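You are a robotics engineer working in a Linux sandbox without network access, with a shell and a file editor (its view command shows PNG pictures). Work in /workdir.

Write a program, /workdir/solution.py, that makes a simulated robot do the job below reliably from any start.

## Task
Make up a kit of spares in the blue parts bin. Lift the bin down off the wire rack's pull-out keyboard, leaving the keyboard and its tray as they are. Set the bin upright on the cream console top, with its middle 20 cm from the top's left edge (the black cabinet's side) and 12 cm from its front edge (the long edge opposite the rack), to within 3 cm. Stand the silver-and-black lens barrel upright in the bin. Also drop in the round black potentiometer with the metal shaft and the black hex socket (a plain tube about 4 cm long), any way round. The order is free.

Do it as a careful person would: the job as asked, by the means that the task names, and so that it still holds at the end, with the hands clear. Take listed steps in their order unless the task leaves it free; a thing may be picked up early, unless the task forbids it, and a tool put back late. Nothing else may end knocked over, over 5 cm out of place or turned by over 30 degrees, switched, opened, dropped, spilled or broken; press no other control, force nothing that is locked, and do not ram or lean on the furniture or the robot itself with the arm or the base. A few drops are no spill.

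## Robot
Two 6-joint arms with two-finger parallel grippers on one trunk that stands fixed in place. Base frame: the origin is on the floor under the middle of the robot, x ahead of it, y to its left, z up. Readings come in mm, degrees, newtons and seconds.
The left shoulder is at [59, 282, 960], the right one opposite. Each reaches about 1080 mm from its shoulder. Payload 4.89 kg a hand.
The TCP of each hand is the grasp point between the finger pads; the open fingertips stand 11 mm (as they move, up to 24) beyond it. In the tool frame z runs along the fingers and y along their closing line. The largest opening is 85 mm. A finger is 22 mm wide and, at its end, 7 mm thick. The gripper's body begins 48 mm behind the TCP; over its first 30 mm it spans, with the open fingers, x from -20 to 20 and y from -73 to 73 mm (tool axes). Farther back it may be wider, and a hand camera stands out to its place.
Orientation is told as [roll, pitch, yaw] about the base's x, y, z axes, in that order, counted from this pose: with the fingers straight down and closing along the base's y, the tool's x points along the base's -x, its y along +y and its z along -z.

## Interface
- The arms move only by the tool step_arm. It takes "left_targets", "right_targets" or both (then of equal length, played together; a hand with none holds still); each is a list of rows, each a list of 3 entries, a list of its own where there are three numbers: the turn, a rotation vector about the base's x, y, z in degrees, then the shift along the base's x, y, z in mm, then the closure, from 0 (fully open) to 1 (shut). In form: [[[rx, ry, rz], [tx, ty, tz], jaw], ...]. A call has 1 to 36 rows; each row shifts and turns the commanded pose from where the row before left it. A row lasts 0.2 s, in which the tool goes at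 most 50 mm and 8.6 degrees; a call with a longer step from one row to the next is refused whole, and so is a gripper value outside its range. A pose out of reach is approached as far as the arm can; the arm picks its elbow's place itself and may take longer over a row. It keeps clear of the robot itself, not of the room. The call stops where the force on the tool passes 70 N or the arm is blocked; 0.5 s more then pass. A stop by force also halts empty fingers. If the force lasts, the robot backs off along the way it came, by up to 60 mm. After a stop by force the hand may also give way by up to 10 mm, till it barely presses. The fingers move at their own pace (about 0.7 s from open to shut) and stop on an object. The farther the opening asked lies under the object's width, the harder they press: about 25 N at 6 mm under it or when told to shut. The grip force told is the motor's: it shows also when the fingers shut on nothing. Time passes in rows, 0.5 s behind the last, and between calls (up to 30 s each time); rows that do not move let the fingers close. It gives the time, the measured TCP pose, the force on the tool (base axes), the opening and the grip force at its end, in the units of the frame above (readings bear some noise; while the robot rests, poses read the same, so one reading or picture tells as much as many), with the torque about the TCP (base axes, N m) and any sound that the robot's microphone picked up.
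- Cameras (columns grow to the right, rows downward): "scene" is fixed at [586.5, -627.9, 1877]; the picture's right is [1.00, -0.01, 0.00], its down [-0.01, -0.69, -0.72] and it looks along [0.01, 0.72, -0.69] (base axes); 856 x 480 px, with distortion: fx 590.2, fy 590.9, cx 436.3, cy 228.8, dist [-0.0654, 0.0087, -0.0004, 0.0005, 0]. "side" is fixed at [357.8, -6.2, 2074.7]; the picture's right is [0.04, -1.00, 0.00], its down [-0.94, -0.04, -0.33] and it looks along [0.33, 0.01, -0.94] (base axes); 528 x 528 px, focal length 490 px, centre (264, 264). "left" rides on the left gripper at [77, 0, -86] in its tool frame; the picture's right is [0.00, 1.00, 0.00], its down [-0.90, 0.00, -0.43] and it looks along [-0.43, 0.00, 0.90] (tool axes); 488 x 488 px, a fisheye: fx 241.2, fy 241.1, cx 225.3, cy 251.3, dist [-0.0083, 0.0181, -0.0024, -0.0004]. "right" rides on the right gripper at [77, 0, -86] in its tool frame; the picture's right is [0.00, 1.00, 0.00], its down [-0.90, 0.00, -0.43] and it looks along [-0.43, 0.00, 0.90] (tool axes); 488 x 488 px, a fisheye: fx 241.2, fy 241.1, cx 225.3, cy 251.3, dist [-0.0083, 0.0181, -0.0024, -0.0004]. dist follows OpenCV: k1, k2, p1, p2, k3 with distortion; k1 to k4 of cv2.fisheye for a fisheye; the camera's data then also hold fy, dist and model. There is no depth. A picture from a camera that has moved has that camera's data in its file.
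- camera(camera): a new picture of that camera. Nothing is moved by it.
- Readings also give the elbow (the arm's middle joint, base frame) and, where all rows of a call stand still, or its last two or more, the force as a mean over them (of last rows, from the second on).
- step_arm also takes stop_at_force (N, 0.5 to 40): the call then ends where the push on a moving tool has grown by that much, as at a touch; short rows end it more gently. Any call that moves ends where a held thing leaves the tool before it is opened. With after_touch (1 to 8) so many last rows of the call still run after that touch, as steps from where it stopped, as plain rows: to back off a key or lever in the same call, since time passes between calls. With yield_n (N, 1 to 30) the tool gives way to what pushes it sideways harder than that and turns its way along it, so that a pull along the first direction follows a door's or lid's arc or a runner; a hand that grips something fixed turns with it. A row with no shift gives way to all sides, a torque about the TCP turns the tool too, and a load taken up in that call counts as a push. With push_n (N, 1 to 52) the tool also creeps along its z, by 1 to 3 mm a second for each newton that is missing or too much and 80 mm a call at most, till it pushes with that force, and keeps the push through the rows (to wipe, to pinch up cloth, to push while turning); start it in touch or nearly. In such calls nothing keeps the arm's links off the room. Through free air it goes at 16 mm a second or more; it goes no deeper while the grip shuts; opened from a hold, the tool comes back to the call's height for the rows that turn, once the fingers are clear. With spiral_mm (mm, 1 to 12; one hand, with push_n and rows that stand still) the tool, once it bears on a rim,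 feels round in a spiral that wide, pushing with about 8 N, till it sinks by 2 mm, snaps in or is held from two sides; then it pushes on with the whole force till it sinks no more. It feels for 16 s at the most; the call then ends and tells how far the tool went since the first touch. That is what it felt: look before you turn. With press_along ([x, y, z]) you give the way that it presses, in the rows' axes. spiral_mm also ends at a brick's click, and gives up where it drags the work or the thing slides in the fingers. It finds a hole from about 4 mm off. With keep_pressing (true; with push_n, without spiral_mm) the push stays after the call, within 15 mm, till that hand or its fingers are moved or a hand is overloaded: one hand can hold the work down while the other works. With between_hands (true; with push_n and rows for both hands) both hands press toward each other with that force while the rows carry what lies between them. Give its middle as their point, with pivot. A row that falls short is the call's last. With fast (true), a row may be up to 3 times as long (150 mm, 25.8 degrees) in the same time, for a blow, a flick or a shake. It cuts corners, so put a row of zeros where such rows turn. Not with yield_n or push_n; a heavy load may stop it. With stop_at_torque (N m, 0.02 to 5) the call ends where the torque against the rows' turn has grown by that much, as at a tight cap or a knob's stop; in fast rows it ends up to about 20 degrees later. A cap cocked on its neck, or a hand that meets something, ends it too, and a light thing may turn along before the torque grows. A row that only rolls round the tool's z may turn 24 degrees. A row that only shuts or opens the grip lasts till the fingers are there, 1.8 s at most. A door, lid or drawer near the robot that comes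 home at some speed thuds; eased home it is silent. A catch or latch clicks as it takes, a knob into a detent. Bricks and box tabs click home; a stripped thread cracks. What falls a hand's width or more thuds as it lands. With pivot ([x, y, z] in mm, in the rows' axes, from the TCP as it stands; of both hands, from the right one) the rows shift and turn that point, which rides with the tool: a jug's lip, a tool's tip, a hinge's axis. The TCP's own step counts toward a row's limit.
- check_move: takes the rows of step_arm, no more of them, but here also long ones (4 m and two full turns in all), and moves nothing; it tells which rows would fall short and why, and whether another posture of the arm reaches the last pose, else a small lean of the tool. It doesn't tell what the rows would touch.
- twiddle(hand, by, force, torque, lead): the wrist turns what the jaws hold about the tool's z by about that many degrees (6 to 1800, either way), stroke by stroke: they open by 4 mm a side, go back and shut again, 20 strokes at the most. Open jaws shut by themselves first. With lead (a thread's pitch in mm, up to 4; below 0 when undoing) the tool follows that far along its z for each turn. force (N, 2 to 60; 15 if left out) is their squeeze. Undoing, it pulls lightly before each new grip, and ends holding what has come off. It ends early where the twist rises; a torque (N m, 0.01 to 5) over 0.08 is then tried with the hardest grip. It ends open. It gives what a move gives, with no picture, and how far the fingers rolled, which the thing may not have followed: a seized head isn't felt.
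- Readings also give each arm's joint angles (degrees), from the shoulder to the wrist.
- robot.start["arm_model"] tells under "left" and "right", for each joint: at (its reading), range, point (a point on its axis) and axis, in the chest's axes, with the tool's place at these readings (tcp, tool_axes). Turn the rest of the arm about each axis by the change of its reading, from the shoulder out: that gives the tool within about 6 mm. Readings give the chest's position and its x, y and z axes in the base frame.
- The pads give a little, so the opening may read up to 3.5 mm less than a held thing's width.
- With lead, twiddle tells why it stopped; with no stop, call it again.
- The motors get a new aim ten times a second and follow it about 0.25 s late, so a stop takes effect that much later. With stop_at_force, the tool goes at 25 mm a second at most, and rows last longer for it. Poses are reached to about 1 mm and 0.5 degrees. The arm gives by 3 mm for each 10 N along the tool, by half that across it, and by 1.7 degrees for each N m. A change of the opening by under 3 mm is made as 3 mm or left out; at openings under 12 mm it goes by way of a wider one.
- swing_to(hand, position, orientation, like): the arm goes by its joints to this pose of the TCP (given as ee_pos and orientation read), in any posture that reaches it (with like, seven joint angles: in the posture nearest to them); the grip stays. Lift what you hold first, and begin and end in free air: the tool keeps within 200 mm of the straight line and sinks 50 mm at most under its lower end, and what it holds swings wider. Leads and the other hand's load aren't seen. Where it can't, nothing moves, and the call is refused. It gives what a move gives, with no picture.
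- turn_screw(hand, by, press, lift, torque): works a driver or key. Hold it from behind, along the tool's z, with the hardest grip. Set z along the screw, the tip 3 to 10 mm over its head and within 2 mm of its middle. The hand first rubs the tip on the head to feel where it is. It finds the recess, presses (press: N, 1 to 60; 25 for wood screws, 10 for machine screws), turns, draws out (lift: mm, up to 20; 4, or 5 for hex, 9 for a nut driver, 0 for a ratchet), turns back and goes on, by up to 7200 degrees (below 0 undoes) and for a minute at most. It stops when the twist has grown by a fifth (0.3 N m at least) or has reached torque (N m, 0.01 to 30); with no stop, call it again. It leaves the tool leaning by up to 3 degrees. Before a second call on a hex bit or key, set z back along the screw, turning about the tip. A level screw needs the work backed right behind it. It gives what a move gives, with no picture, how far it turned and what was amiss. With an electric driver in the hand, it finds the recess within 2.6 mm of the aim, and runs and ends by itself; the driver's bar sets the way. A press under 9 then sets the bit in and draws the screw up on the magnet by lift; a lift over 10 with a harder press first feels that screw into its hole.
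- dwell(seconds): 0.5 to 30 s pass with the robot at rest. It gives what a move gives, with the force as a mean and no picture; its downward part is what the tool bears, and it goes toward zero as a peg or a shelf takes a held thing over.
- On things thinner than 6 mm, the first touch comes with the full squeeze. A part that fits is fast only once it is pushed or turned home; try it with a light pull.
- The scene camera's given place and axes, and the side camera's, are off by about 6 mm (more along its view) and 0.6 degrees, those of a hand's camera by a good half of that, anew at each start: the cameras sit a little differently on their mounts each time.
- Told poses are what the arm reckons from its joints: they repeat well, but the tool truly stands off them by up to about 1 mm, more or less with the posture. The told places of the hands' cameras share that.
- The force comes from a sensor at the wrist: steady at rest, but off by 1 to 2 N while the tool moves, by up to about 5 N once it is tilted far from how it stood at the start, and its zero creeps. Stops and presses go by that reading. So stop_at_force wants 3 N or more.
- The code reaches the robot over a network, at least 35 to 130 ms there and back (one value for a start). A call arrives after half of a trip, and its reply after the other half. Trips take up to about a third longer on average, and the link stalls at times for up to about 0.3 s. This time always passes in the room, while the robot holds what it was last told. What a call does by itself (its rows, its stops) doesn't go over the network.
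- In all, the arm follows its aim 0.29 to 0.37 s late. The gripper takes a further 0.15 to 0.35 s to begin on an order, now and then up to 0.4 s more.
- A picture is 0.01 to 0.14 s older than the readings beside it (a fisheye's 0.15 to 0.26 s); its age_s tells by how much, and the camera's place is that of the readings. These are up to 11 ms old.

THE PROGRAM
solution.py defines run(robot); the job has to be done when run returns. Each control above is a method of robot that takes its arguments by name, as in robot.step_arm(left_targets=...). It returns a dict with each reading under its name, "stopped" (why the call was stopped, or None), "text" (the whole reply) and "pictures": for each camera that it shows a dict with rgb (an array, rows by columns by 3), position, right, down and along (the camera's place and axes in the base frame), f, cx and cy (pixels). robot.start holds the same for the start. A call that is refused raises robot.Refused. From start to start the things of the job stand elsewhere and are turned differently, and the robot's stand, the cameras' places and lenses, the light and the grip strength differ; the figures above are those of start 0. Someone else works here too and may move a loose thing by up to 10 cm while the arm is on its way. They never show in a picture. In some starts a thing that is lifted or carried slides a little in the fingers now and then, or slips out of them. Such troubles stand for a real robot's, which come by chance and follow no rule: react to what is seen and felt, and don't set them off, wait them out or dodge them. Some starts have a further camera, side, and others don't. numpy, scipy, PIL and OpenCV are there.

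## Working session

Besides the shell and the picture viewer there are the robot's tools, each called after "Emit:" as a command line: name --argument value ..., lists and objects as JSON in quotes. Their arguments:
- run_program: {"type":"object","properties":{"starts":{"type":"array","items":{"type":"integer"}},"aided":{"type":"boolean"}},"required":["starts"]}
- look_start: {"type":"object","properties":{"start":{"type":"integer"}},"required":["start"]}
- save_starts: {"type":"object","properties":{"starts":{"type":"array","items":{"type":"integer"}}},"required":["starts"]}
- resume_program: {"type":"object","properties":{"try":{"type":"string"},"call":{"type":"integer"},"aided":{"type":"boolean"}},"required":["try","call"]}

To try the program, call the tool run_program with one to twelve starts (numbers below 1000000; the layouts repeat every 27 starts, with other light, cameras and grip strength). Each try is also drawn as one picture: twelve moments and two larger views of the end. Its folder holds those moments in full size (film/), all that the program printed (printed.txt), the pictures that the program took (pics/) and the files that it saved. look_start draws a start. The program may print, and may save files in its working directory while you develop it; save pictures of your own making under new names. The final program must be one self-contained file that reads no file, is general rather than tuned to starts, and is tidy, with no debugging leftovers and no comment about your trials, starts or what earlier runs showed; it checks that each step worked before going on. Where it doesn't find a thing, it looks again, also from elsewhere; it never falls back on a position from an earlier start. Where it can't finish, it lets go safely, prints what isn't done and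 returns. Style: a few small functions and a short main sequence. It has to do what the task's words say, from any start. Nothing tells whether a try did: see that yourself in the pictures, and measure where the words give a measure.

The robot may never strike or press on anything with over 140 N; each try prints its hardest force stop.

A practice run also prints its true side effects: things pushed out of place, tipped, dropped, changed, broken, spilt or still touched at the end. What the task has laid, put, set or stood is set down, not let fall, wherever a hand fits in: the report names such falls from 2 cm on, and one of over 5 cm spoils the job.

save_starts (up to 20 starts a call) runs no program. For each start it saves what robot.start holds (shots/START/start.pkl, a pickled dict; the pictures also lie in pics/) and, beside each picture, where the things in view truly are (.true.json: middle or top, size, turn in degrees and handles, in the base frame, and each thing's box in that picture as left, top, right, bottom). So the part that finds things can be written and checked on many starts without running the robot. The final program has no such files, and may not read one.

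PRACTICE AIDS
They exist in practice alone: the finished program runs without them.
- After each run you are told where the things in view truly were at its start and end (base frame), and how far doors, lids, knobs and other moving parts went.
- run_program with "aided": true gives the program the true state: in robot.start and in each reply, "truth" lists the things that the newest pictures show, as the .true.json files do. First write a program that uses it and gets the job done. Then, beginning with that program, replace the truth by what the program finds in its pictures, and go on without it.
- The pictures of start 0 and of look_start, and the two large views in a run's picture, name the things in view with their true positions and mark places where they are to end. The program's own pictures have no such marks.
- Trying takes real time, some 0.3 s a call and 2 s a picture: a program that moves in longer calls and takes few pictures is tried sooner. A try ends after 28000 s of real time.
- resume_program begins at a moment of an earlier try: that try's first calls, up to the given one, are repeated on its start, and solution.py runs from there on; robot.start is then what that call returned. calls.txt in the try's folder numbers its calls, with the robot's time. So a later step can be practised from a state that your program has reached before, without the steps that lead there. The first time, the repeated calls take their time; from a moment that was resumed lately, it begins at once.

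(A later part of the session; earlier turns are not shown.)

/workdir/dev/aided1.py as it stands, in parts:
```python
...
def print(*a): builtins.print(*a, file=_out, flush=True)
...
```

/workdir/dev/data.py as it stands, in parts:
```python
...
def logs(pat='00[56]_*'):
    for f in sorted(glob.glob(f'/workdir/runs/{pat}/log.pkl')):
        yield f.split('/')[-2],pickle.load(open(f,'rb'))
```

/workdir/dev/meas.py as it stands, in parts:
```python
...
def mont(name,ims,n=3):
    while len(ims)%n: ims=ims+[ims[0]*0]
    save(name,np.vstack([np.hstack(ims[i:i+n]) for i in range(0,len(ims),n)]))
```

```bash
cd /workdir; cat dev/aided1.py
```

```text
import pickle, time, builtins
_out = open('out.txt', 'w')
def print(*a): builtins.print(*a, file=_out, flush=True)
class Cell:
    def __init__(self, robot):
        self.robot, self.reply, self.log = robot, robot.start, []
        self.T = {t['name']: t for t in robot.start['truth']}
        c = self.T['console top']
        self.from_base = inverse(pose(c['top'], z=c['yaw']) @ pose((-300, -170, 0)))
        self.yaw = c['yaw']
        self.arms = {s: Arm(self, s) for s in ('left', 'right')}
        self.skip = None
        self.seen = {}
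        self.update()
    def update(self):
        self.places = {}
        for n, k in (('socket', 'hex socket'), ('potentiometer', 'ten turn potentiometer'), ('lens', 'focus lens')):
            t = self.T[k]; self.places[n] = pose(apply(self.from_base, t['centre']), z=t['yaw'] - self.yaw)
        t = self.T['parts bin']; p = apply(self.from_base, t['top']) - (0, 0, 3)
        self.places['bin'] = pose(p, z=t['yaw'] - self.yaw, x=4 if p[2] > 200 else 0)
        for n, p in self.places.items():
            if n not in self.seen or np.linalg.norm(self.seen[n] - p[:3, 3]) > 4:
                print('   seen', n, p[:3, 3].round(), round(heading_of(p)), 't', self.reply.get('time')); self.seen[n] = p[:3, 3]
    def picture(self, name, tag=''):
        r = self.robot.camera(camera=name)
        self.T.update({t['name']: t for t in r['truth']}); self.update()
        tr = self.T.get('keyboard tray', {}).get('now')
        if tr != getattr(self, 'tr', 200) and tr: print('   TRAY', tr, tag); self.tr = tr
        self.log.append(dict(cam=name, tag=tag, pic=r['pictures'][name], truth=dict(self.T), now=r['truth'], from_base=self.from_base,
                             state={k: v for k, v in self.reply.items() if k not in ('pictures', 'truth')}))
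    def clearance(self, balls):
        p, r = balls[:, :3], balls[:, 3]
        boxes = np.vstack([FURNITURE[1:], [[[478, 150, 0], [515, 188, 72]], [[490, 128, 0], [532, 168, 75]], [[508, 108, 0], [548, 148, 72]], [[615, 245, 0], [745, 420, 75]], [[450, 275, 0], [530, 375, 18]], [[320, 215, 0], [378, 290, 8]], [[360, 290, 0], [400, 345, 25]]]])
        out = np.maximum(boxes[:, None, 0] - p, p - boxes[:, None, 1])
        d = (np.linalg.norm(np.maximum(out, 0), axis=2) + np.minimum(out.max(2), 0)).min(0)
        d = np.minimum(d, np.where((p[:, 0] > -r) & (p[:, 1] > -r), p[:, 2] + 12, 999))
        for n, P in self.places.items():
            if n == self.skip: continue
            if n == 'bin':
                q = apply(inverse(P), p); o = np.abs(q[:, :2]) - BIN_HALF
                flat = np.linalg.norm(np.maximum(o, 0), axis=1) + np.minimum(o.max(1), 0)
                d = np.minimum(d, np.hypot(flat, np.maximum(np.abs(q[:, 2] - 30) - 30, 0)) - 2)
            else:
                d = np.minimum(d, np.linalg.norm(p - P[:3, 3], axis=1) - (27 if n == 'lens' else 18))
        return (d - r).min()

def view_pose(target, heading, slant, distance):
    eye = apply(hand_pose(target, heading, slant), (0, 0, -distance))
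    return hand_pose(eye, heading, slant - 12) @ pose((-77, 0, 86))

def look(cell, arm, target, turn=0, tag=''):
    hb = hand_balls(85)
    views = (view_pose(target, arm.heading(target) + turn + t, s, d) for d in (240, 300, 370) for s in (30, 40, 50, 60) for t in (0, 20, -20))
    arm.travel(v for v in views if cell.clearance(moved(v, hb)) > 20)
    cell.picture(arm.side, tag)

def park(cell, arm):
    y = 480 if arm.side == 'left' else -480
    arm.travel([cell.from_base @ hand_pose((x, y, 1380), 0, 0) for x in (380, 440)])

def state(arm, tag):
    print(tag, arm.pose[:3, 3].round(), 'w', arm.read('gripper_width'), 'gf', arm.read('grasp_force'), 'F', arm.read('contact_force'), 'Tq', arm.read('wrist_torque'), str(arm.cell.reply['stopped'])[:110],
          [l for l in arm.cell.reply['text'].split('\n') if 'sound' in l or 'hear' in l])

def bin_plans(cell):
    cell.skip = 'bin'; B = cell.places['bin']; goal = pose((*BIN_GOAL, 0)); hb = hand_balls(30); out = []
    for side, arm in cell.arms.items():
        for (x, y, h), flip, lean in itertools.product(((0, -1, 0), (-1, 0, 90), (1, 0, 90)), (0, 180), range(-35, 36, 5)):
            hold = hand_pose((x * (BIN_HALF[0] - 1), y * (BIN_HALF[1] - 1), BIN_HEIGHT - 14), h + flip, lean)
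            out.append((abs(lean) + 20 * abs(x) + abs((h + flip - arm.heading(B[:3, 3]) + 180) % 360 - 180) / 5, side, hold))
    for cost, side, hold in sorted(out, key=lambda o: o[0]):
        arm = cell.arms[side]
        ps = [B @ hold, B @ hold @ pose((0, 0, -80)), pose((0, 0, 45)) @ B @ hold, goal @ hold, pose((0, 0, 100)) @ goal @ hold]
        if all(cell.clearance(moved(p, hb)) > 8 for p in ps) and all(arm.reaches([p]) for p in ps):
            cell.skip = None; return arm, hold
    raise Trouble('no bin plan')

def move_bin(cell):
    arm, hold = bin_plans(cell)
    print('bin arm', arm.side, hold.round(2)[:3].tolist())
    park(cell, cell.arms['left' if arm.side == 'right' else 'right'])
    look(cell, arm, apply(cell.places['bin'], (0, 0, 30)), tag='bin')
    look(cell, arm, apply(cell.places['bin'], (0, 0, 30)), 25, tag='bin')
    for _ in range(3):
        B = cell.places['bin']
        arm.grip(36)
        arm.travel([B @ hold @ pose((0, 0, -80))]); cell.picture(arm.side, 'binpre')
        if np.linalg.norm(B[:3, 3] - cell.places['bin'][:3, 3]) < 4: break
        arm, hold = bin_plans(cell)
    cell.skip = 'bin'
    arm.move(B @ hold, stop_at_force=5); state(arm, 'at wall')
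    cell.picture(arm.side, 'binat')
    arm.grip(0); state(arm, 'shut')
    arm.load = moved(inverse(hold), np.array([(x, y, z, 15) for x in np.linspace(-88, 88, 7) for y in np.linspace(-62, 62, 5) for z in (15, 45)]))
    arm.move(pose((0, 0, 45)) @ B @ hold, 10); state(arm, 'lifted'); cell.picture(arm.side, 'binheld'); cell.picture('scene', 'binheld')
    goal = pose((*BIN_GOAL, 0)) @ hold
    arm.travel([pose((0, 0, 70)) @ goal]); state(arm, 'over goal'); cell.picture(arm.side, 'binheld'); cell.picture('scene', 'binheld')
    arm.move(pose((0, 0, 20)) @ goal, 15)
    arm.move(pose((0, 0, -8)) @ goal, 3, stop_at_force=4); state(arm, 'down'); print('  err', (arm.pose - goal)[:3, 3].round(1))
    arm.grip(36); arm.load = arm.load[:0]
    arm.move(arm.pose @ pose((0, 0, -80)), 20); cell.picture(arm.side, 'binpre'); cell.skip = None
    arm.grip(85)
    look(cell, arm, apply(cell.places['bin'], (0, 0, 30)), tag='bin')
    park(cell, arm)

def part_plan(cell, arm, name):
    cell.skip = name; P = cell.places[name]; w = PARTS[name]['width']; out = []
    p = P[:3, 3].copy()
    if name == 'potentiometer': p = apply(P, (10, 0, 0)) if apply(P, (10, 0, 0))[0] > p[0] else apply(P, (-10, 0, 0))
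    if name == 'lens': opts = [(h, 0, w, p, 0) for h in range(0, 360, 15)]
    else:
        a = heading_of(P)
        opts = [(a + f + d, r, w, p, abs(d) / 3 + abs(r) / 2) for f in (0, 180) for d in (-15, 0, 15) for r in (-12, -6, 0, 6, 12)]
        opts += [(a + f, r, PARTS[name]['length'], P[:3, 3], 8 + abs(r)) for f in (90, 270) for r in (-5, 0, 5)]
    for (h, r, width, c, cost), lean in itertools.product(opts, range(-40, 41, 5)):
        op = width + 22; hb = hand_balls(op)
        G = hand_pose(c, h, lean, r)
        if name == 'lens': G[2, 3] = 36
        else:
            low = (moved(G, hb)[:, 2] - hb[:, 3]).min() - G[2, 3]
            G = G @ pose((0, 0, -(2.5 - low - G[2, 3]) / -G[2, 2]))
        room = min(cell.clearance(moved(G @ pose((0, 0, -b)), hb)[hb[:, 3] > 0]) for b in (0, 35, 70))
        big = min(cell.clearance(moved(G @ pose((0, 0, -b)), hb)[hb[:, 3] > 15]) for b in (0, 35, 70))
        out.append((cost + abs(lean) / 8 + abs((h - arm.heading(p) + 180) % 360 - 180) / 30 - 2 * min(room, 10) - min(big, 22), G, op, (round(h), lean, r, width, round(room), round(big))))
    for cost, G, op, info in sorted(out, key=lambda o: o[0])[:150]:
        if arm.reaches([G, G @ pose((0, 0, -70))]):
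            print('plan', name, info, round(cost, 1)); cell.skip = None; return G, op
    raise Trouble('no grasp')

def move_part(cell, arm, name, spot):
    arm.grip(85)
    for t in (0, 35, -35): look(cell, arm, cell.places[name][:3, 3], t, name)
    for _ in range(3):
        P = cell.places[name]; G, op = part_plan(cell, arm, name)
        arm.grip(op); arm.travel([G @ pose((0, 0, -70))]); cell.picture(arm.side, name + 'pre')
        if np.linalg.norm(P[:3, 3] - cell.places[name][:3, 3]) < 4: break
    cell.skip = name
    arm.move(G, stop_at_force=5); state(arm, 'at ' + name); cell.picture(arm.side, name + 'at')
    w = arm.grip(0); state(arm, 'shut')
    hold = inverse(P) @ arm.pose
    arm.load = moved(inverse(hold), np.array([(0, 0, 0, 22.)]))
    arm.move(G @ pose((0, 0, -70)), 15); state(arm, 'lifted'); cell.picture(arm.side, name + 'held')
    if arm.read('gripper_width') < 8: raise Trouble('empty')
    s = apply(cell.places['bin'], (*spot, 0)); s[2] = P[2, 3] + BIN_FLOOR
    hb = hand_balls(w + 14)
    places = sorted((pose(s, z=h) @ hold for h in range(0, 360, 15)), key=lambda g: -min(15, cell.clearance(moved(g, hb)[hb[:, 3] > 4])) + abs((heading_of(g @ FINGERS_DOWN) - arm.heading(s) + 180) % 360 - 180) / 30)
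    top = arm.travel(pose((0, 0, 85)) @ g for g in places if arm.reaches([g])); state(arm, 'over'); cell.picture(arm.side, name + 'held')
    arm.move(pose((0, 0, -65)) @ top, 15)
    arm.move(pose((0, 0, -93)) @ top, 3, stop_at_force=4); state(arm, 'down'); print('  err', (arm.pose - top)[2, 3].round(1) + 85)
    arm.grip(w + 14); arm.load = arm.load[:0]
    arm.move(pose((0, 0, 85)) @ arm.pose, 15); cell.picture(arm.side, name + 'pre'); cell.skip = None

def run(robot):
    cell = Cell(robot); right = cell.arms['right']
    try:
        park(cell, cell.arms['left'])
        right.travel([hand_pose((300, -100, 450), 90, 10)]); cell.picture('right', 'survey'); cell.picture('scene', 'survey')
        for x in (200, 450): look(cell, right, np.array([x, 170, 0.]), tag='survey')
        for _ in range(3):
            try:
                move_bin(cell); break
            except Trouble as e:
                print('TROUBLE', e); cell.skip = None
                for c in ('left', 'right', 'scene'): cell.picture(c, 'trouble')
                for a in cell.arms.values(): a.load = a.load[:0]; state(a, '')
        for name, spot in (('socket', (55, 25)), ('potentiometer', (45, -25)), ('lens', (-45, 0))):
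            for _ in range(3):
                try:
                    move_part(cell, right, name, spot); break
                except Trouble as e:
                    print('TROUBLE', e); state(right, ''); cell.picture('right', 'trouble'); cell.picture('scene', 'trouble'); right.load = right.load[:0]; cell.skip = None
        right.grip(85)
        for t in (0, 35): look(cell, right, cell.places['bin'][:3, 3], t, 'final')
        park(cell, right)
    except Trouble as e:
        print('TROUBLE', e)
        for c in ('left', 'right', 'scene'): cell.picture(c)
    finally:
        print('END')
        pickle.dump(cell.log, open('log.pkl', 'wb'))
```

```bash
cd /workdir; cat dev/vis.py; cat dev/parts.py
```

```text
from motion import *
TOP_SIZE = (930, 490)
BIN_HALF = np.array([99.5, 74.0])
def ramp(values, zero, one):
    return np.clip((values - zero) / (one - zero), 0, 1)

class View:
    def __init__(self, picture, from_base):
        self.rgb, self.eye = picture['rgb'], apply(from_base, picture['position'])
        self.axes = np.array([picture[k] for k in ('right', 'down', 'along')]) @ from_base[:3, :3].T
        self.focal = np.array([picture['f'], picture.get('fy', picture['f'])])
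        self.centre = np.array([picture['cx'], picture['cy']])
        self.fisheye, self.dist = picture.get('model') == 'fisheye', np.array(picture.get('dist', np.zeros(5)), float)

    def pixels(self, points):
        x, y, z = np.moveaxis((points - self.eye) @ self.axes.T, -1, 0)
        off = np.hypot(x, y) + 1e-9
        angle = np.arctan2(off, z)
        radius = angle if self.fisheye else np.tan(np.minimum(angle, 1.1))
        radius = radius * np.polyval([*self.dist[3 if self.fisheye else 1::-1], 1], radius ** 2)
        return self.centre + self.focal * np.stack([x, y], -1) * (radius / off)[..., None]

    def rays(self, pixels):
        undistort = cv2.fisheye.undistortPoints if self.fisheye else cv2.undistortPoints
        flat = undistort(((pixels - self.centre) / self.focal)[:, None], np.eye(3), self.dist)[:, 0]
        return unit(np.c_[flat, np.ones(len(flat))] @ self.axes)

    def colours(self, points):
        pixels = self.pixels(points).astype(np.float32)
        return cv2.remap(self.rgb, pixels, None, cv2.INTER_LINEAR)

def unit(vectors):
    return vectors / np.linalg.norm(vectors, axis=-1, keepdims=True)

def grid(xs, ys, z=0.0):
    return np.stack(np.broadcast_arrays(xs[None], ys[:, None], z), -1)

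def tones(rgb):
    red, green, blue = np.moveaxis(np.log(rgb.astype(np.float32) + 8), -1, 0)
    return green, red - green, blue - green

def cream_edge(view, inner, outer):
    (light, red, blue), (light_out, red_out, _) = tones(view.colours(inner)), tones(view.colours(outer))
    cream = (light > 4.75) & (np.abs(red - 0.03) < 0.13) & (np.abs(blue + 0.09) < 0.14) & (light_out > np.log(9))
    return cream * ramp(light - light_out + 2 * (np.maximum(red_out, -0.03) - red), 0, 0.35)

def find_top(pictures):
    views, step, half = [View(p, pose((0, 0, -TOP_HEIGHT))) for p in pictures], 8, 150
    span, middle = step * np.arange(-half, half + 1.0), (500, 0, 0)
    ground = grid(span, span) + middle
    headings = np.arange(0, 360, 15)
    edges = [sum(cream_edge(v, ground + n, ground - n) for v in views) for n in (apply(pose(z=h), (0, 10, 0)) for h in headings)]
    best = (0, None)
    for heading in np.arange(0, 360, 1.5):
        spots = (apply(pose(z=heading), grid(span, span))[..., :2] / step + half).astype(np.float32)
        index = round(heading / 15)
        front, back, left, right = (cv2.remap(edges[(index + turn) % 24].astype(np.float32), spots, None, cv2.INTER_LINEAR) for turn in (0, 12, 18, 6))
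        score = cv2.blur(front - back, (100, 1), anchor=(0, 0)) + 0.7 * cv2.blur(left - right, (1, 40), anchor=(0, 0))
        score -= 0.3 * cv2.blur(front, (15, 1), anchor=(14, 0)) + 0.3 * cv2.blur(left, (1, 15), anchor=(0, 14))
        row, column = np.unravel_index(score.argmax(), score.shape)
        if score.max() > best[0]:
            best = score.max(), pose(np.add(middle, (0, 0, TOP_HEIGHT)), z=heading) @ pose((span[column], span[row], 0))
    return best

def refine_top(pictures, top):
    views = [View(p, inverse(top)) for p in pictures]
    along = np.linspace(0.02, 1, 60)[:, None]
    line = np.stack([along * (800, 0, 0), along * (0, 330, 0)])
    inward = np.array([[(0, 1, 0)], [(1, 0, 0)]])
    shift = lambda v: pose((v[0], v[1], 0), z=v[2] / 8)
    guess = np.zeros(3)
    for gap in (12, 4):
        misfit = lambda v: -sum(cream_edge(view, apply(shift(v), line + g * inward), apply(shift(v), line - g * inward)).mean() for view in views for g in (gap, gap / 2, gap / 4))
        fit = descend(misfit, guess, gap)
        guess = fit.x
    return -fit.fun / 3 / len(views), top @ shift(guess)

def descend(misfit, guess, size):
    simplex = guess + size * np.vstack([np.zeros(len(guess)), np.eye(len(guess))])
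    return optimize.minimize(misfit, guess, method='Nelder-Mead', options=dict(initial_simplex=simplex, xatol=0.3, fatol=1))

def blueness(rgb):
    red, green, blue = np.moveaxis(rgb.astype(np.float32), -1, 0)
    return ramp((blue - np.maximum(red, green)) / (blue + 40), 0.12, 0.24)

def circle(count):
    angles = np.linspace(0, 2 * np.pi, count, endpoint=False) + np.pi / count
    return np.c_[np.cos(angles), np.sin(angles)]

def bin_ring(height, half=None, corner=10):
    half = BIN_HALF if half is None else half
    return np.c_[np.sign(circle(16)) * (half - corner) + corner * circle(16), np.full(16, height)]

def blue_outline(view):
    mask = (blueness(cv2.GaussianBlur(view.rgb, (0, 0), 0.8)) > 0.5).astype(np.uint8)
    outlines, _ = cv2.findContours(mask, cv2.RETR_EXTERNAL, cv2.CHAIN_APPROX_SIMPLE)
    largest = max(outlines, key=cv2.contourArea, default=None)
    if largest is None or cv2.contourArea(largest) < 1200:
        return None
    rays = view.rays(largest[:, 0].astype(float))
    middle = unit(rays.min(0) + rays.max(0))
    across = unit(np.cross(middle, view.axes[1]))
    ways = circle(36) @ [across, np.cross(middle, across)]
    extent = lambda rays: np.arctan((rays @ ways.T / (rays @ middle)[:, None]).max(0))
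    return view.eye, middle, extent, extent(rays) + 0.5 / view.focal[0]

def fit_bin(views, guess=None):
    outlines = [o for o in map(blue_outline, views) if o]
    shell = np.vstack([bin_ring(4), bin_ring(BIN_HEIGHT)])
    place = lambda v: pose(v[:3], z=v[3], x=v[4], y=v[5])
    def misses(v):
        points = apply(place(v), shell)
        return np.concatenate([(extent(points - eye) - seen) * 300 for eye, _, extent, seen in outlines] + [v[4:] * (0.1, 0.3)])
    eye, middle, _, seen = outlines[0]
    start = eye + middle * 95 / np.tan(seen.mean()) - (0, 0, 30)
    fits = [optimize.least_squares(misses, [*start, h, 0, 0], loss='soft_l1') for h in (0, 45, 90, 135)]
    fit = optimize.least_squares(misses, min(fits, key=lambda f: f.cost).x, loss='cauchy')
    return np.median(np.abs(fit.fun)), np.abs(fit.fun).max(), place(fit.x), fit.x
from vis import *
from functools import cached_property
BLACK, METAL, MIRROR = (255, 0, 255), (0, 255, 255), (0, 0, 255)
SHAPES = {
    'socket': [(-20, 20, 7.5, BLACK)],
    'potentiometer': [(-22, 1, 11.5, BLACK), (1, 8, 4.5, METAL), (8, 22, 3, METAL)],
    'lens': [(-23, -3, 15.5, BLACK), (-3, 22, 18.5, MIRROR), (22, 23, 18, METAL)]}
TOP_GRID = grid(np.arange(930.), np.arange(490.))
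RING = circle(12)

class Plan(View):
    def __init__(self, picture, from_base, hand):
        super().__init__(picture, from_base)
        self.hand = hand
        rgb = cv2.GaussianBlur(self.colours(TOP_GRID), (0, 0), 1)
        shown = (np.linalg.norm(self.pixels(TOP_GRID) - self.centre, axis=2) < 262) & (rgb.max(2) > 0)
        shown = cv2.erode(shown.astype(np.uint8), np.ones((7, 7)))
        for *centre, radius in hand:
            if centre[2] < self.eye[2] - 2 * radius:
                self.paint(shown, centre + (radius + 4) * np.vstack([np.eye(3), -np.eye(3)]), 0)
        if self.eye[2] > 300:
            self.paint(shown, np.array(list(itertools.product(*FURNITURE[1].T))), 0)
        red, green, blue = np.moveaxis(rgb.astype(np.float32), -1, 0)
        value = rgb.max(2).astype(np.float32)
        ground = np.maximum(cv2.morphologyEx(value, cv2.MORPH_CLOSE, np.ones((71, 71))), 0.45 * np.percentile(value[shown > 0], 85))
        self.shown = shown.astype(np.float32)
        self.blue = ramp((blue - np.maximum(red, green)) / ground, 0.17, 0.3)
        self.gaudy = ramp((np.maximum(red, green) - blue) / ground, 0.26, 0.38)
        self.grey = ramp(value / ground, 0.8, 0.62)
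        self.black = ramp(value / ground, 0.58, 0.42) * (1 - self.blue) * (1 - self.gaudy)
        self.glint = ramp(cv2.blur(cv2.morphologyEx(value, cv2.MORPH_GRADIENT, np.ones((3, 3))), (3, 3)) / ground, 0.04, 0.12)
        self.bare = (self.grey + self.gaudy + self.blue < 0.5) & (ground > ground.min()) & (shown > 0)
        self.plan = rgb

    def ground(self, points):
        return self.eye[:2] + (points[..., :2] - self.eye[:2]) * self.eye[2] / np.maximum(self.eye[2] - points[..., 2:], 15)

    def paint(self, canvas, points, colour, corner=0):
        outline = cv2.convexHull(np.int32(16 * (self.ground(points) - corner)))
        return cv2.fillConvexPoly(canvas, outline, colour, cv2.LINE_AA, 4)

def cylinders(name, place, grow=0):
    return [apply(place, [(*point, end) for end in (low - grow, high + grow) for point in (radius + grow) * RING]) for low, high, radius, _ in SHAPES[name]]

def resting(name, spot, heading, tip, floor=0):
    radius = max(s[2] for s in SHAPES[name])
    return pose((*spot, floor + (radius if tip == 90 else SHAPES[name][-1][1])), z=heading, y=tip)

def in_bin(bin_place, point):
    return bin_place is not None and (np.abs(apply(inverse(bin_place), point)) < (*BIN_HALF, BIN_HEIGHT)).all()

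def matcher(name, view, spot, bin_place):
    size = 100
    corner = np.clip(np.int32(view.ground(np.array([*spot, 18]))) - size // 2, 0, np.subtract(TOP_SIZE, size))
    window = np.s_[corner[1]:corner[1] + size, corner[0]:corner[0] + size]
    shown, black, grey, blue, gaudy, glint = (m[window] for m in (view.shown, view.black, view.grey, view.blue, view.gaudy, view.glint))
    if in_bin(bin_place, (*spot, 10)):
        shown = shown * view.paint(np.zeros((size, size), np.float32), apply(bin_place, bin_ring(BIN_HEIGHT, BIN_HALF - 3)), 1, corner)
        metal = other = 1 - blue
    else:
        shown = shown * (1 - blue)
        metal, other = np.maximum(grey, glint), np.maximum(0.6 * grey + 0.4 * black, gaudy)
    metal = metal * (1 - gaudy) * (1 - 0.4 * black)
    mirror = -black - gaudy
    gains = np.dstack([2 * black - 1 - mirror, 1.4 * metal - 0.7 - mirror, mirror]) * shown[..., None]
    clash = other * shown
    stakes = (0.75 * shown[..., None] + 0.25) * np.float32([1, 0.7, 0])
    def match(place):
        canvas, shapes = np.zeros((size, size, 3), np.uint8), cylinders(name, place)
        for index in np.argsort([-np.linalg.norm(s.mean(0) - view.eye) for s in shapes]):
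            view.paint(canvas, shapes[index], SHAPES[name][index][3], corner)
        fringe = cv2.dilate(canvas[..., 2], np.ones((13, 13))) - cv2.dilate(canvas[..., 2], np.ones((3, 3)))
        canvas = canvas.astype(np.float32)
        return np.array([np.vdot(canvas, gains) - np.vdot(fringe.astype(np.float32), clash), np.vdot(canvas, stakes)]) / 255
    return match

def fit_part(name, tip, views, spot, bin_place):
    matchers = [matcher(name, view, spot, bin_place) for view in views]
    place = lambda v: resting(name, v[:2], 4 * v[2], tip, BIN_FLOOR * in_bin(bin_place, (*spot, 10)))
    def misfit(v):
        gain, stake = sum(match(place(v)) for match in matchers)
        return -gain / (stake + 1)
    black = sum(SHAPES[name][0][:2]) / 2
    starts = [np.r_[spot - apply(pose(z=h, y=tip), (0, 0, black))[:2], h / 4] for h in (range(0, 360, 20) if tip == 90 else [0])]
    fit = descend(misfit, min(starts, key=misfit), 4)
    return -fit.fun, place(fit.x)

def dark_spots(views):
    spots = []
    for view in views:
        mask = cv2.morphologyEx(np.uint8(view.black * view.shown > 0.5), cv2.MORPH_OPEN, np.ones((7, 7)))
        _, _, stats, middles = cv2.connectedComponentsWithStats(mask)
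        for area, middle in zip(stats[:, 4], middles):
            spot = middle + (view.eye[:2] - middle) * 10 / view.eye[2]
            if 120 < area < 2000 and all(np.linalg.norm(spot - s) > 10 for s in spots):
                spots.append(spot)
    return spots
```

```bash
cd /workdir; cat dev/t_parts.py dev/t_maps.py dev/data.py dev/meas.py dev/common.py; ls runs/006_start4 runs/006_start4/film | head -60; ls v | head -50
```

```text
from data import *; import time
from parts import *
np.set_printoptions(precision=1,suppress=True,linewidth=200)
NAMES={'socket':'hex socket','potentiometer':'ten turn potentiometer','lens':'focus lens'}
def mk(l):
    st=l['state']; h=l['cam']; r,p,y=st[h+'_orientation']
    return Plan(l['pic'],l['from_base'],moved(l['from_base']@pose(st[h+'_ee_pos'],z=y,y=p,x=r)@FINGERS_DOWN,hand_balls(st[h+'_gripper_width'])))
def truebin(l):
    t=l['truth']['parts bin']; M=l['from_base']; return pose(apply(M,t['top'])-(0,0,4),z=t['yaw']+heading_of(M))
def near(l,p): return np.linalg.norm(apply(l['from_base'],l['pic']['position'])-p)
if __name__=='__main__':
  for n,L in logs(sys.argv[1]):
    for tag in sys.argv[2].split(','):
        g=[l for l in L if l['tag']==tag and l['cam']!='scene'][:1 if tag.endswith('pre') else 3]
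        if tag=='survey': g=g[1:]
        t0=time.time(); V=[mk(l) for l in g]; t1=time.time(); B=truebin(g[0]); sp=dark_spots(V)
        tr={k:apply(g[0]['from_base'],g[0]['truth'][v]['centre']) for k,v in NAMES.items()}
        out=[]
        for k,tip in(('socket',90),('potentiometer',90),('lens',0),('lens',90)):
            R=sorted([fit_part(k,tip,V,s,B) for s in sp+[tr[k][:2]+3]],key=lambda r:-r[0])
            ok=[r for r in R if np.linalg.norm(r[1][:2,3]-tr[k][:2])<(14 if tip==90 and k=='lens' else 8)]; bad=[r for r in R if np.linalg.norm(r[1][:2,3]-tr[k][:2])>25]
            o=f'{k[:3]}{tip} '
            if ok:
                ax=ok[0][1][:3,2]; yaw=g[0]['truth'][NAMES[k]]['yaw']+heading_of(g[0]['from_base'])
                o+=f'{ok[0][0]:.2f} e{np.linalg.norm(ok[0][1][:2,3]-tr[k][:2]):.0f}'+(f'/{(np.degrees(np.arctan2(ax[1],ax[0]))-yaw+90)%180-90:.0f}' if k!='lens' else '')
            if bad: o+=f' F{bad[0][0]:.2f}@{bad[0][1][0,3]:.0f},{bad[0][1][1,3]:.0f}'
            out.append(o.ljust(34))
        print(n[4:],tag[:9].ljust(9),*out)
from t_parts import *
ims=[]
for n,L in logs(sys.argv[1]):
    for tag in sys.argv[2].split(','):
        v=mk([l for l in L if l['tag']==tag][0]); w=np.s_[::-1,60:760]
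        m=np.dstack([v.black,np.maximum(v.grey,v.glint)*(1-v.gaudy),v.bare*.6])*255*(0.3+0.7*v.shown[...,None])
        ims+=[cv2.resize(x,None,fx=.8,fy=.8) for x in(v.plan[w],np.uint8(m)[w])]
mont('m0.jpg',ims,2 if len(ims)<8 else 4)
from meas import *
import glob, sys
from motion import pose, apply, inverse
def loc(c,M):
    c=dict(c); c['position']=apply(M,c['position'])
    for k in('right','down','along'): c[k]=M[:3,:3]@c[k]
    return c
def logs(pat='00[56]_*'):
    for f in sorted(glob.glob(f'/workdir/runs/{pat}/log.pkl')):
        yield f.split('/')[-2],pickle.load(open(f,'rb'))
from cam import *; import pickle
from common import load; from reach import frame
L=pickle.load(open('../runs/003_start0/log.pkl','rb'))
C=[local(l['pic'],l['o'],l['F']) for l in L]
def S(s,c):
    d,T=load(s); return local(d['pictures'][c],*frame(T))
def box(u0,u1,v0,v1,z0,z1):
    P=[(u,v,z) for z in(z0,z1) for u,v in((u0,v0),(u1,v0),(u1,v1),(u0,v1))]
    return [(P[a],P[b]) for a,b in[(0,1),(1,2),(2,3),(3,0),(4,5),(5,6),(6,7),(7,4),(0,4),(1,5),(2,6),(3,7)]]
def draw(c,lines,ctr,half=120,out=500):
    p=project(c,ctr); k=out/(2*half); M=np.array([[k,0,out/2-k*p[0]],[0,k,out/2-k*p[1]]])
    im=cv2.warpAffine(c['rgb'],M,(out,out),flags=cv2.INTER_CUBIC)
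    for a,b in lines:
        q=project(c,np.linspace(a,b,20))*k+M[:,2]; cv2.polylines(im,[np.int32(q*8)],False,(255,0,255),1,cv2.LINE_AA,3)
    return im
def mont(name,ims,n=3):
    while len(ims)%n: ims=ims+[ims[0]*0]
    save(name,np.vstack([np.hstack(ims[i:i+n]) for i in range(0,len(ims),n)]))
import pickle, json, glob, os, numpy as np
def load(s):
    d=pickle.load(open(f'/workdir/shots/{s}/start.pkl','rb'))
    T={}
    for f in glob.glob(f'/workdir/shots/{s}/pics/*.true.json'):
        for t in json.load(open(f))['things']:
            T.setdefault(t['name'],t)
    return d,T
runs/006_start4:
calls.txt
film
film.png
log.pkl
out.txt
pics
printed.txt
solution.py

runs/006_start4/film:
00_0s.png
01_11s.png
02_26s.png
03_40s.png
04_54s.png
05_64s.png
06_84s.png
07_97s.png
08_117s.png
09_139s.png
10_158s.png
11_184s.png
m0.jpg
m1.jpg
m2.jpg
```

View /workdir/start0/pics/000_scene.png

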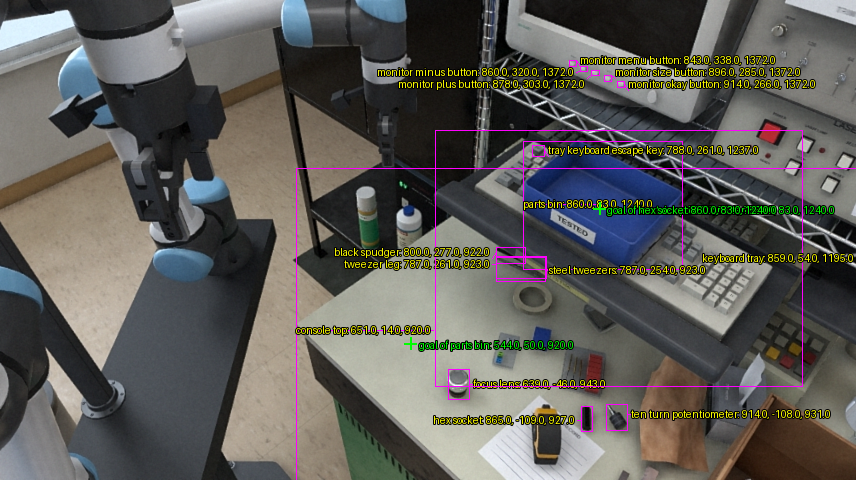

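```bash
cd /workdir/dev; cat runs 2>/dev/null; cat ../runs/006_start4/out.txt; python3 - <<'E'
from data import *
for n,L in logs('006_start4'):
    print([(i,l['tag'],l['cam']) for i,l in enumerate(L)])
    ims=[l['pic']['rgb'] for l in L if l['cam']!='scene' and l['tag'] in('survey','socket','socketpre','socketat','socketheld','potentiometerpre','lens','final')]
    mont('m0.jpg',[cv2.resize(i,(400,400)) for i in ims[:20]],5)
E
```

```text
   seen socket [538. 234.   7.] 125 t 0.0
   seen potentiometer [573. 270.  11.] -25 t 0.0
   seen lens [231. 232.  23.] -134 t 0.0
   seen bin [400. 366. 317.] 0 t 0.0
bin arm right [[-1.0, 0.0, 0.0, 0.0], [0.0, 1.0, 0.0, -73.0], [-0.0, 0.0, -1.0, 46.0]]
at wall [401. 289. 357.] w 36.3 gf 0.1 F [0.3 0.3 0. ] Tq [-0.03  0.05  0.02] None []
shut [401. 289. 357.] w 2.8 gf 37.8 F [ 0.6  0.1 -0.2] Tq [-0.02  0.12 -0.03] None []
lifted [400. 290. 403.] w 2.8 gf 38.5 F [ 0.8  0.3 -1.7] Tq [-0.03  0.23 -0.01] None []
   seen bin [399. 367. 362.] 0 t 32.9
over goal [200.  47. 116.] w 2.8 gf 38.0 F [ 0.5  0.5 -1.3] Tq [-0.08  0.17  0.01] None []
   seen bin [199. 121.  70.] 0 t 40.4
down [200.  47.  46.] w 2.8 gf 37.9 F [0.1 0.  1.2] Tq [0.22 0.04 0.04] stopped in row 10 (right hand): the force on the tool changed by as much as was asked; the commanded pose now  []
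  err [-0.1  0.2  0.3]
   seen bin [199. 121.   1.] 0 t 47.5
plan socket (110, 10, 0, 15, 3, 3) 0.2
at socket [539. 230.  27.] w 36.9 gf 0.0 F [ 1.4 -0.2 -0.4] Tq [0.04 0.18 0.02] None []
shut [539. 230.  28.] w 13.9 gf 43.2 F [ 0.6 -0.6  1.6] Tq [0.08 0.06 0.  ] None []
lifted [543. 219.  95.] w 13.9 gf 42.4 F [ 1.   0.1 -1.7] Tq [-0.01  0.12  0.  ] None []
   seen socket [542. 223.  75.] 110 t 78.3
over [251. 142. 116.] w 13.9 gf 42.7 F [ 1.4  0.2 -1.2] Tq [-0.05  0.16 -0.03] None []
   seen socket [254. 146.  96.] 45 t 85.3
down [251. 144.  32.] w 13.9 gf 42.6 F [ 0.7  0.7 -0.1] Tq [-0.09  0.1   0.02] stopped in row 9 (right hand): the force on the tool changed by as much as was asked; the commanded pose now l []
  err 1.2000000000000028
   seen socket [256. 145.  11.] 45 t 92.5
plan potentiometer (-25, -10, 12, 23, -4, -4) 23.4
at potentiometer [583. 260.  31.] w 45.3 gf 0.1 F [ 1.2  0.2 -0.5] Tq [-0.02  0.15  0.02] None []
shut [583. 260.  31.] w 23.2 gf 43.2 F [ 1.5  0.  -0.2] Tq [0.   0.16 0.02] None []
lifted [588. 242.  98.] w 23.2 gf 42.7 F [ 0.6  0.  -1. ] Tq [ 0.02  0.06 -0.01] None []
   seen potentiometer [579. 252.  78.] -28 t 116.5
over [231. 101. 119.] w 22.9 gf 42.3 F [-0.1  0.   0.3] Tq [-0.01 -0.07  0.05] None []
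   seen potentiometer [244.  96. 100.] 178 t 131.9
down [231. 100.  35.] w 22.9 gf 42.6 F [-0.2  0.2  0.4] Tq [-0.03 -0.05  0.04] stopped in row 9 (right hand): the force on the tool changed by as much as was asked; the commanded pose now l []
  err 1.2000000000000028
   seen potentiometer [244.  96.  15.] 178 t 139.3
   TRAY 198.8 lens
plan lens (90, 15, 0, 37, 9, 15) -31.4
at lens [231. 232.  36.] w 59.2 gf 0.0 F [ 1.   0.3 -0.2] Tq [-0.01  0.12  0.  ] None []
shut [231. 232.  37.] w 36.3 gf 42.7 F [1.  0.1 0. ] Tq [-0.03  0.12  0.  ] None []
lifted [232. 213. 103.] w 36.3 gf 42.7 F [ 1.  -0.2 -1.6] Tq [ 0.03  0.1  -0.01] None []
   seen lens [232. 214.  90.] -134 t 161.7
over [155. 120. 125.] w 36.3 gf 42.5 F [ 0.8  0.2 -0.9] Tq [0.   0.09 0.  ] None []
   seen lens [155. 121. 111.] -75 t 166.8
down [155. 122.  41.] w 36.3 gf 42.8 F [ 0.1  0.2 -0.1] Tq [-0.05 -0.02 -0.03] stopped in row 9 (right hand): the force on the tool changed by as much as was asked; the commanded pose now l []
  err 1.0999999999999943
   seen lens [154. 122.  27.] -74 t 174.0
END
[(0, 'survey', 'right'), (1, 'survey', 'scene'), (2, 'survey', 'right'), (3, 'survey', 'right'), (4, 'bin', 'right'), (5, 'bin', 'right'), (6, 'binpre', 'right'), (7, 'binat', 'right'), (8, 'binheld', 'right'), (9, 'binheld', 'scene'), (10, 'binheld', 'right'), (11, 'binheld', 'scene'), (12, 'binpre', 'right'), (13, 'bin', 'right'), (14, 'socket', 'right'), (15, 'socket', 'right'), (16, 'socket', 'right'), (17, 'socketpre', 'right'), (18, 'socketat', 'right'), (19, 'socketheld', 'right'), (20, 'socketheld', 'right'), (21, 'socketpre', 'right'), (22, 'potentiometer', 'right'), (23, 'potentiometer', 'right'), (24, 'potentiometer', 'right'), (25, 'potentiometerpre', 'right'), (26, 'potentiometerat', 'right'), (27, 'potentiometerheld',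 'right'), (28, 'potentiometerheld', 'right'), (29, 'potentiometerpre', 'right'), (30, 'lens', 'right'), (31, 'lens', 'right'), (32, 'lens', 'right'), (33, 'lenspre', 'right'), (34, 'lensat', 'right'), (35, 'lensheld', 'right'), (36, 'lensheld', 'right'), (37, 'lenspre', 'right'), (38, 'final', 'right'), (39, 'final', 'right')]
```

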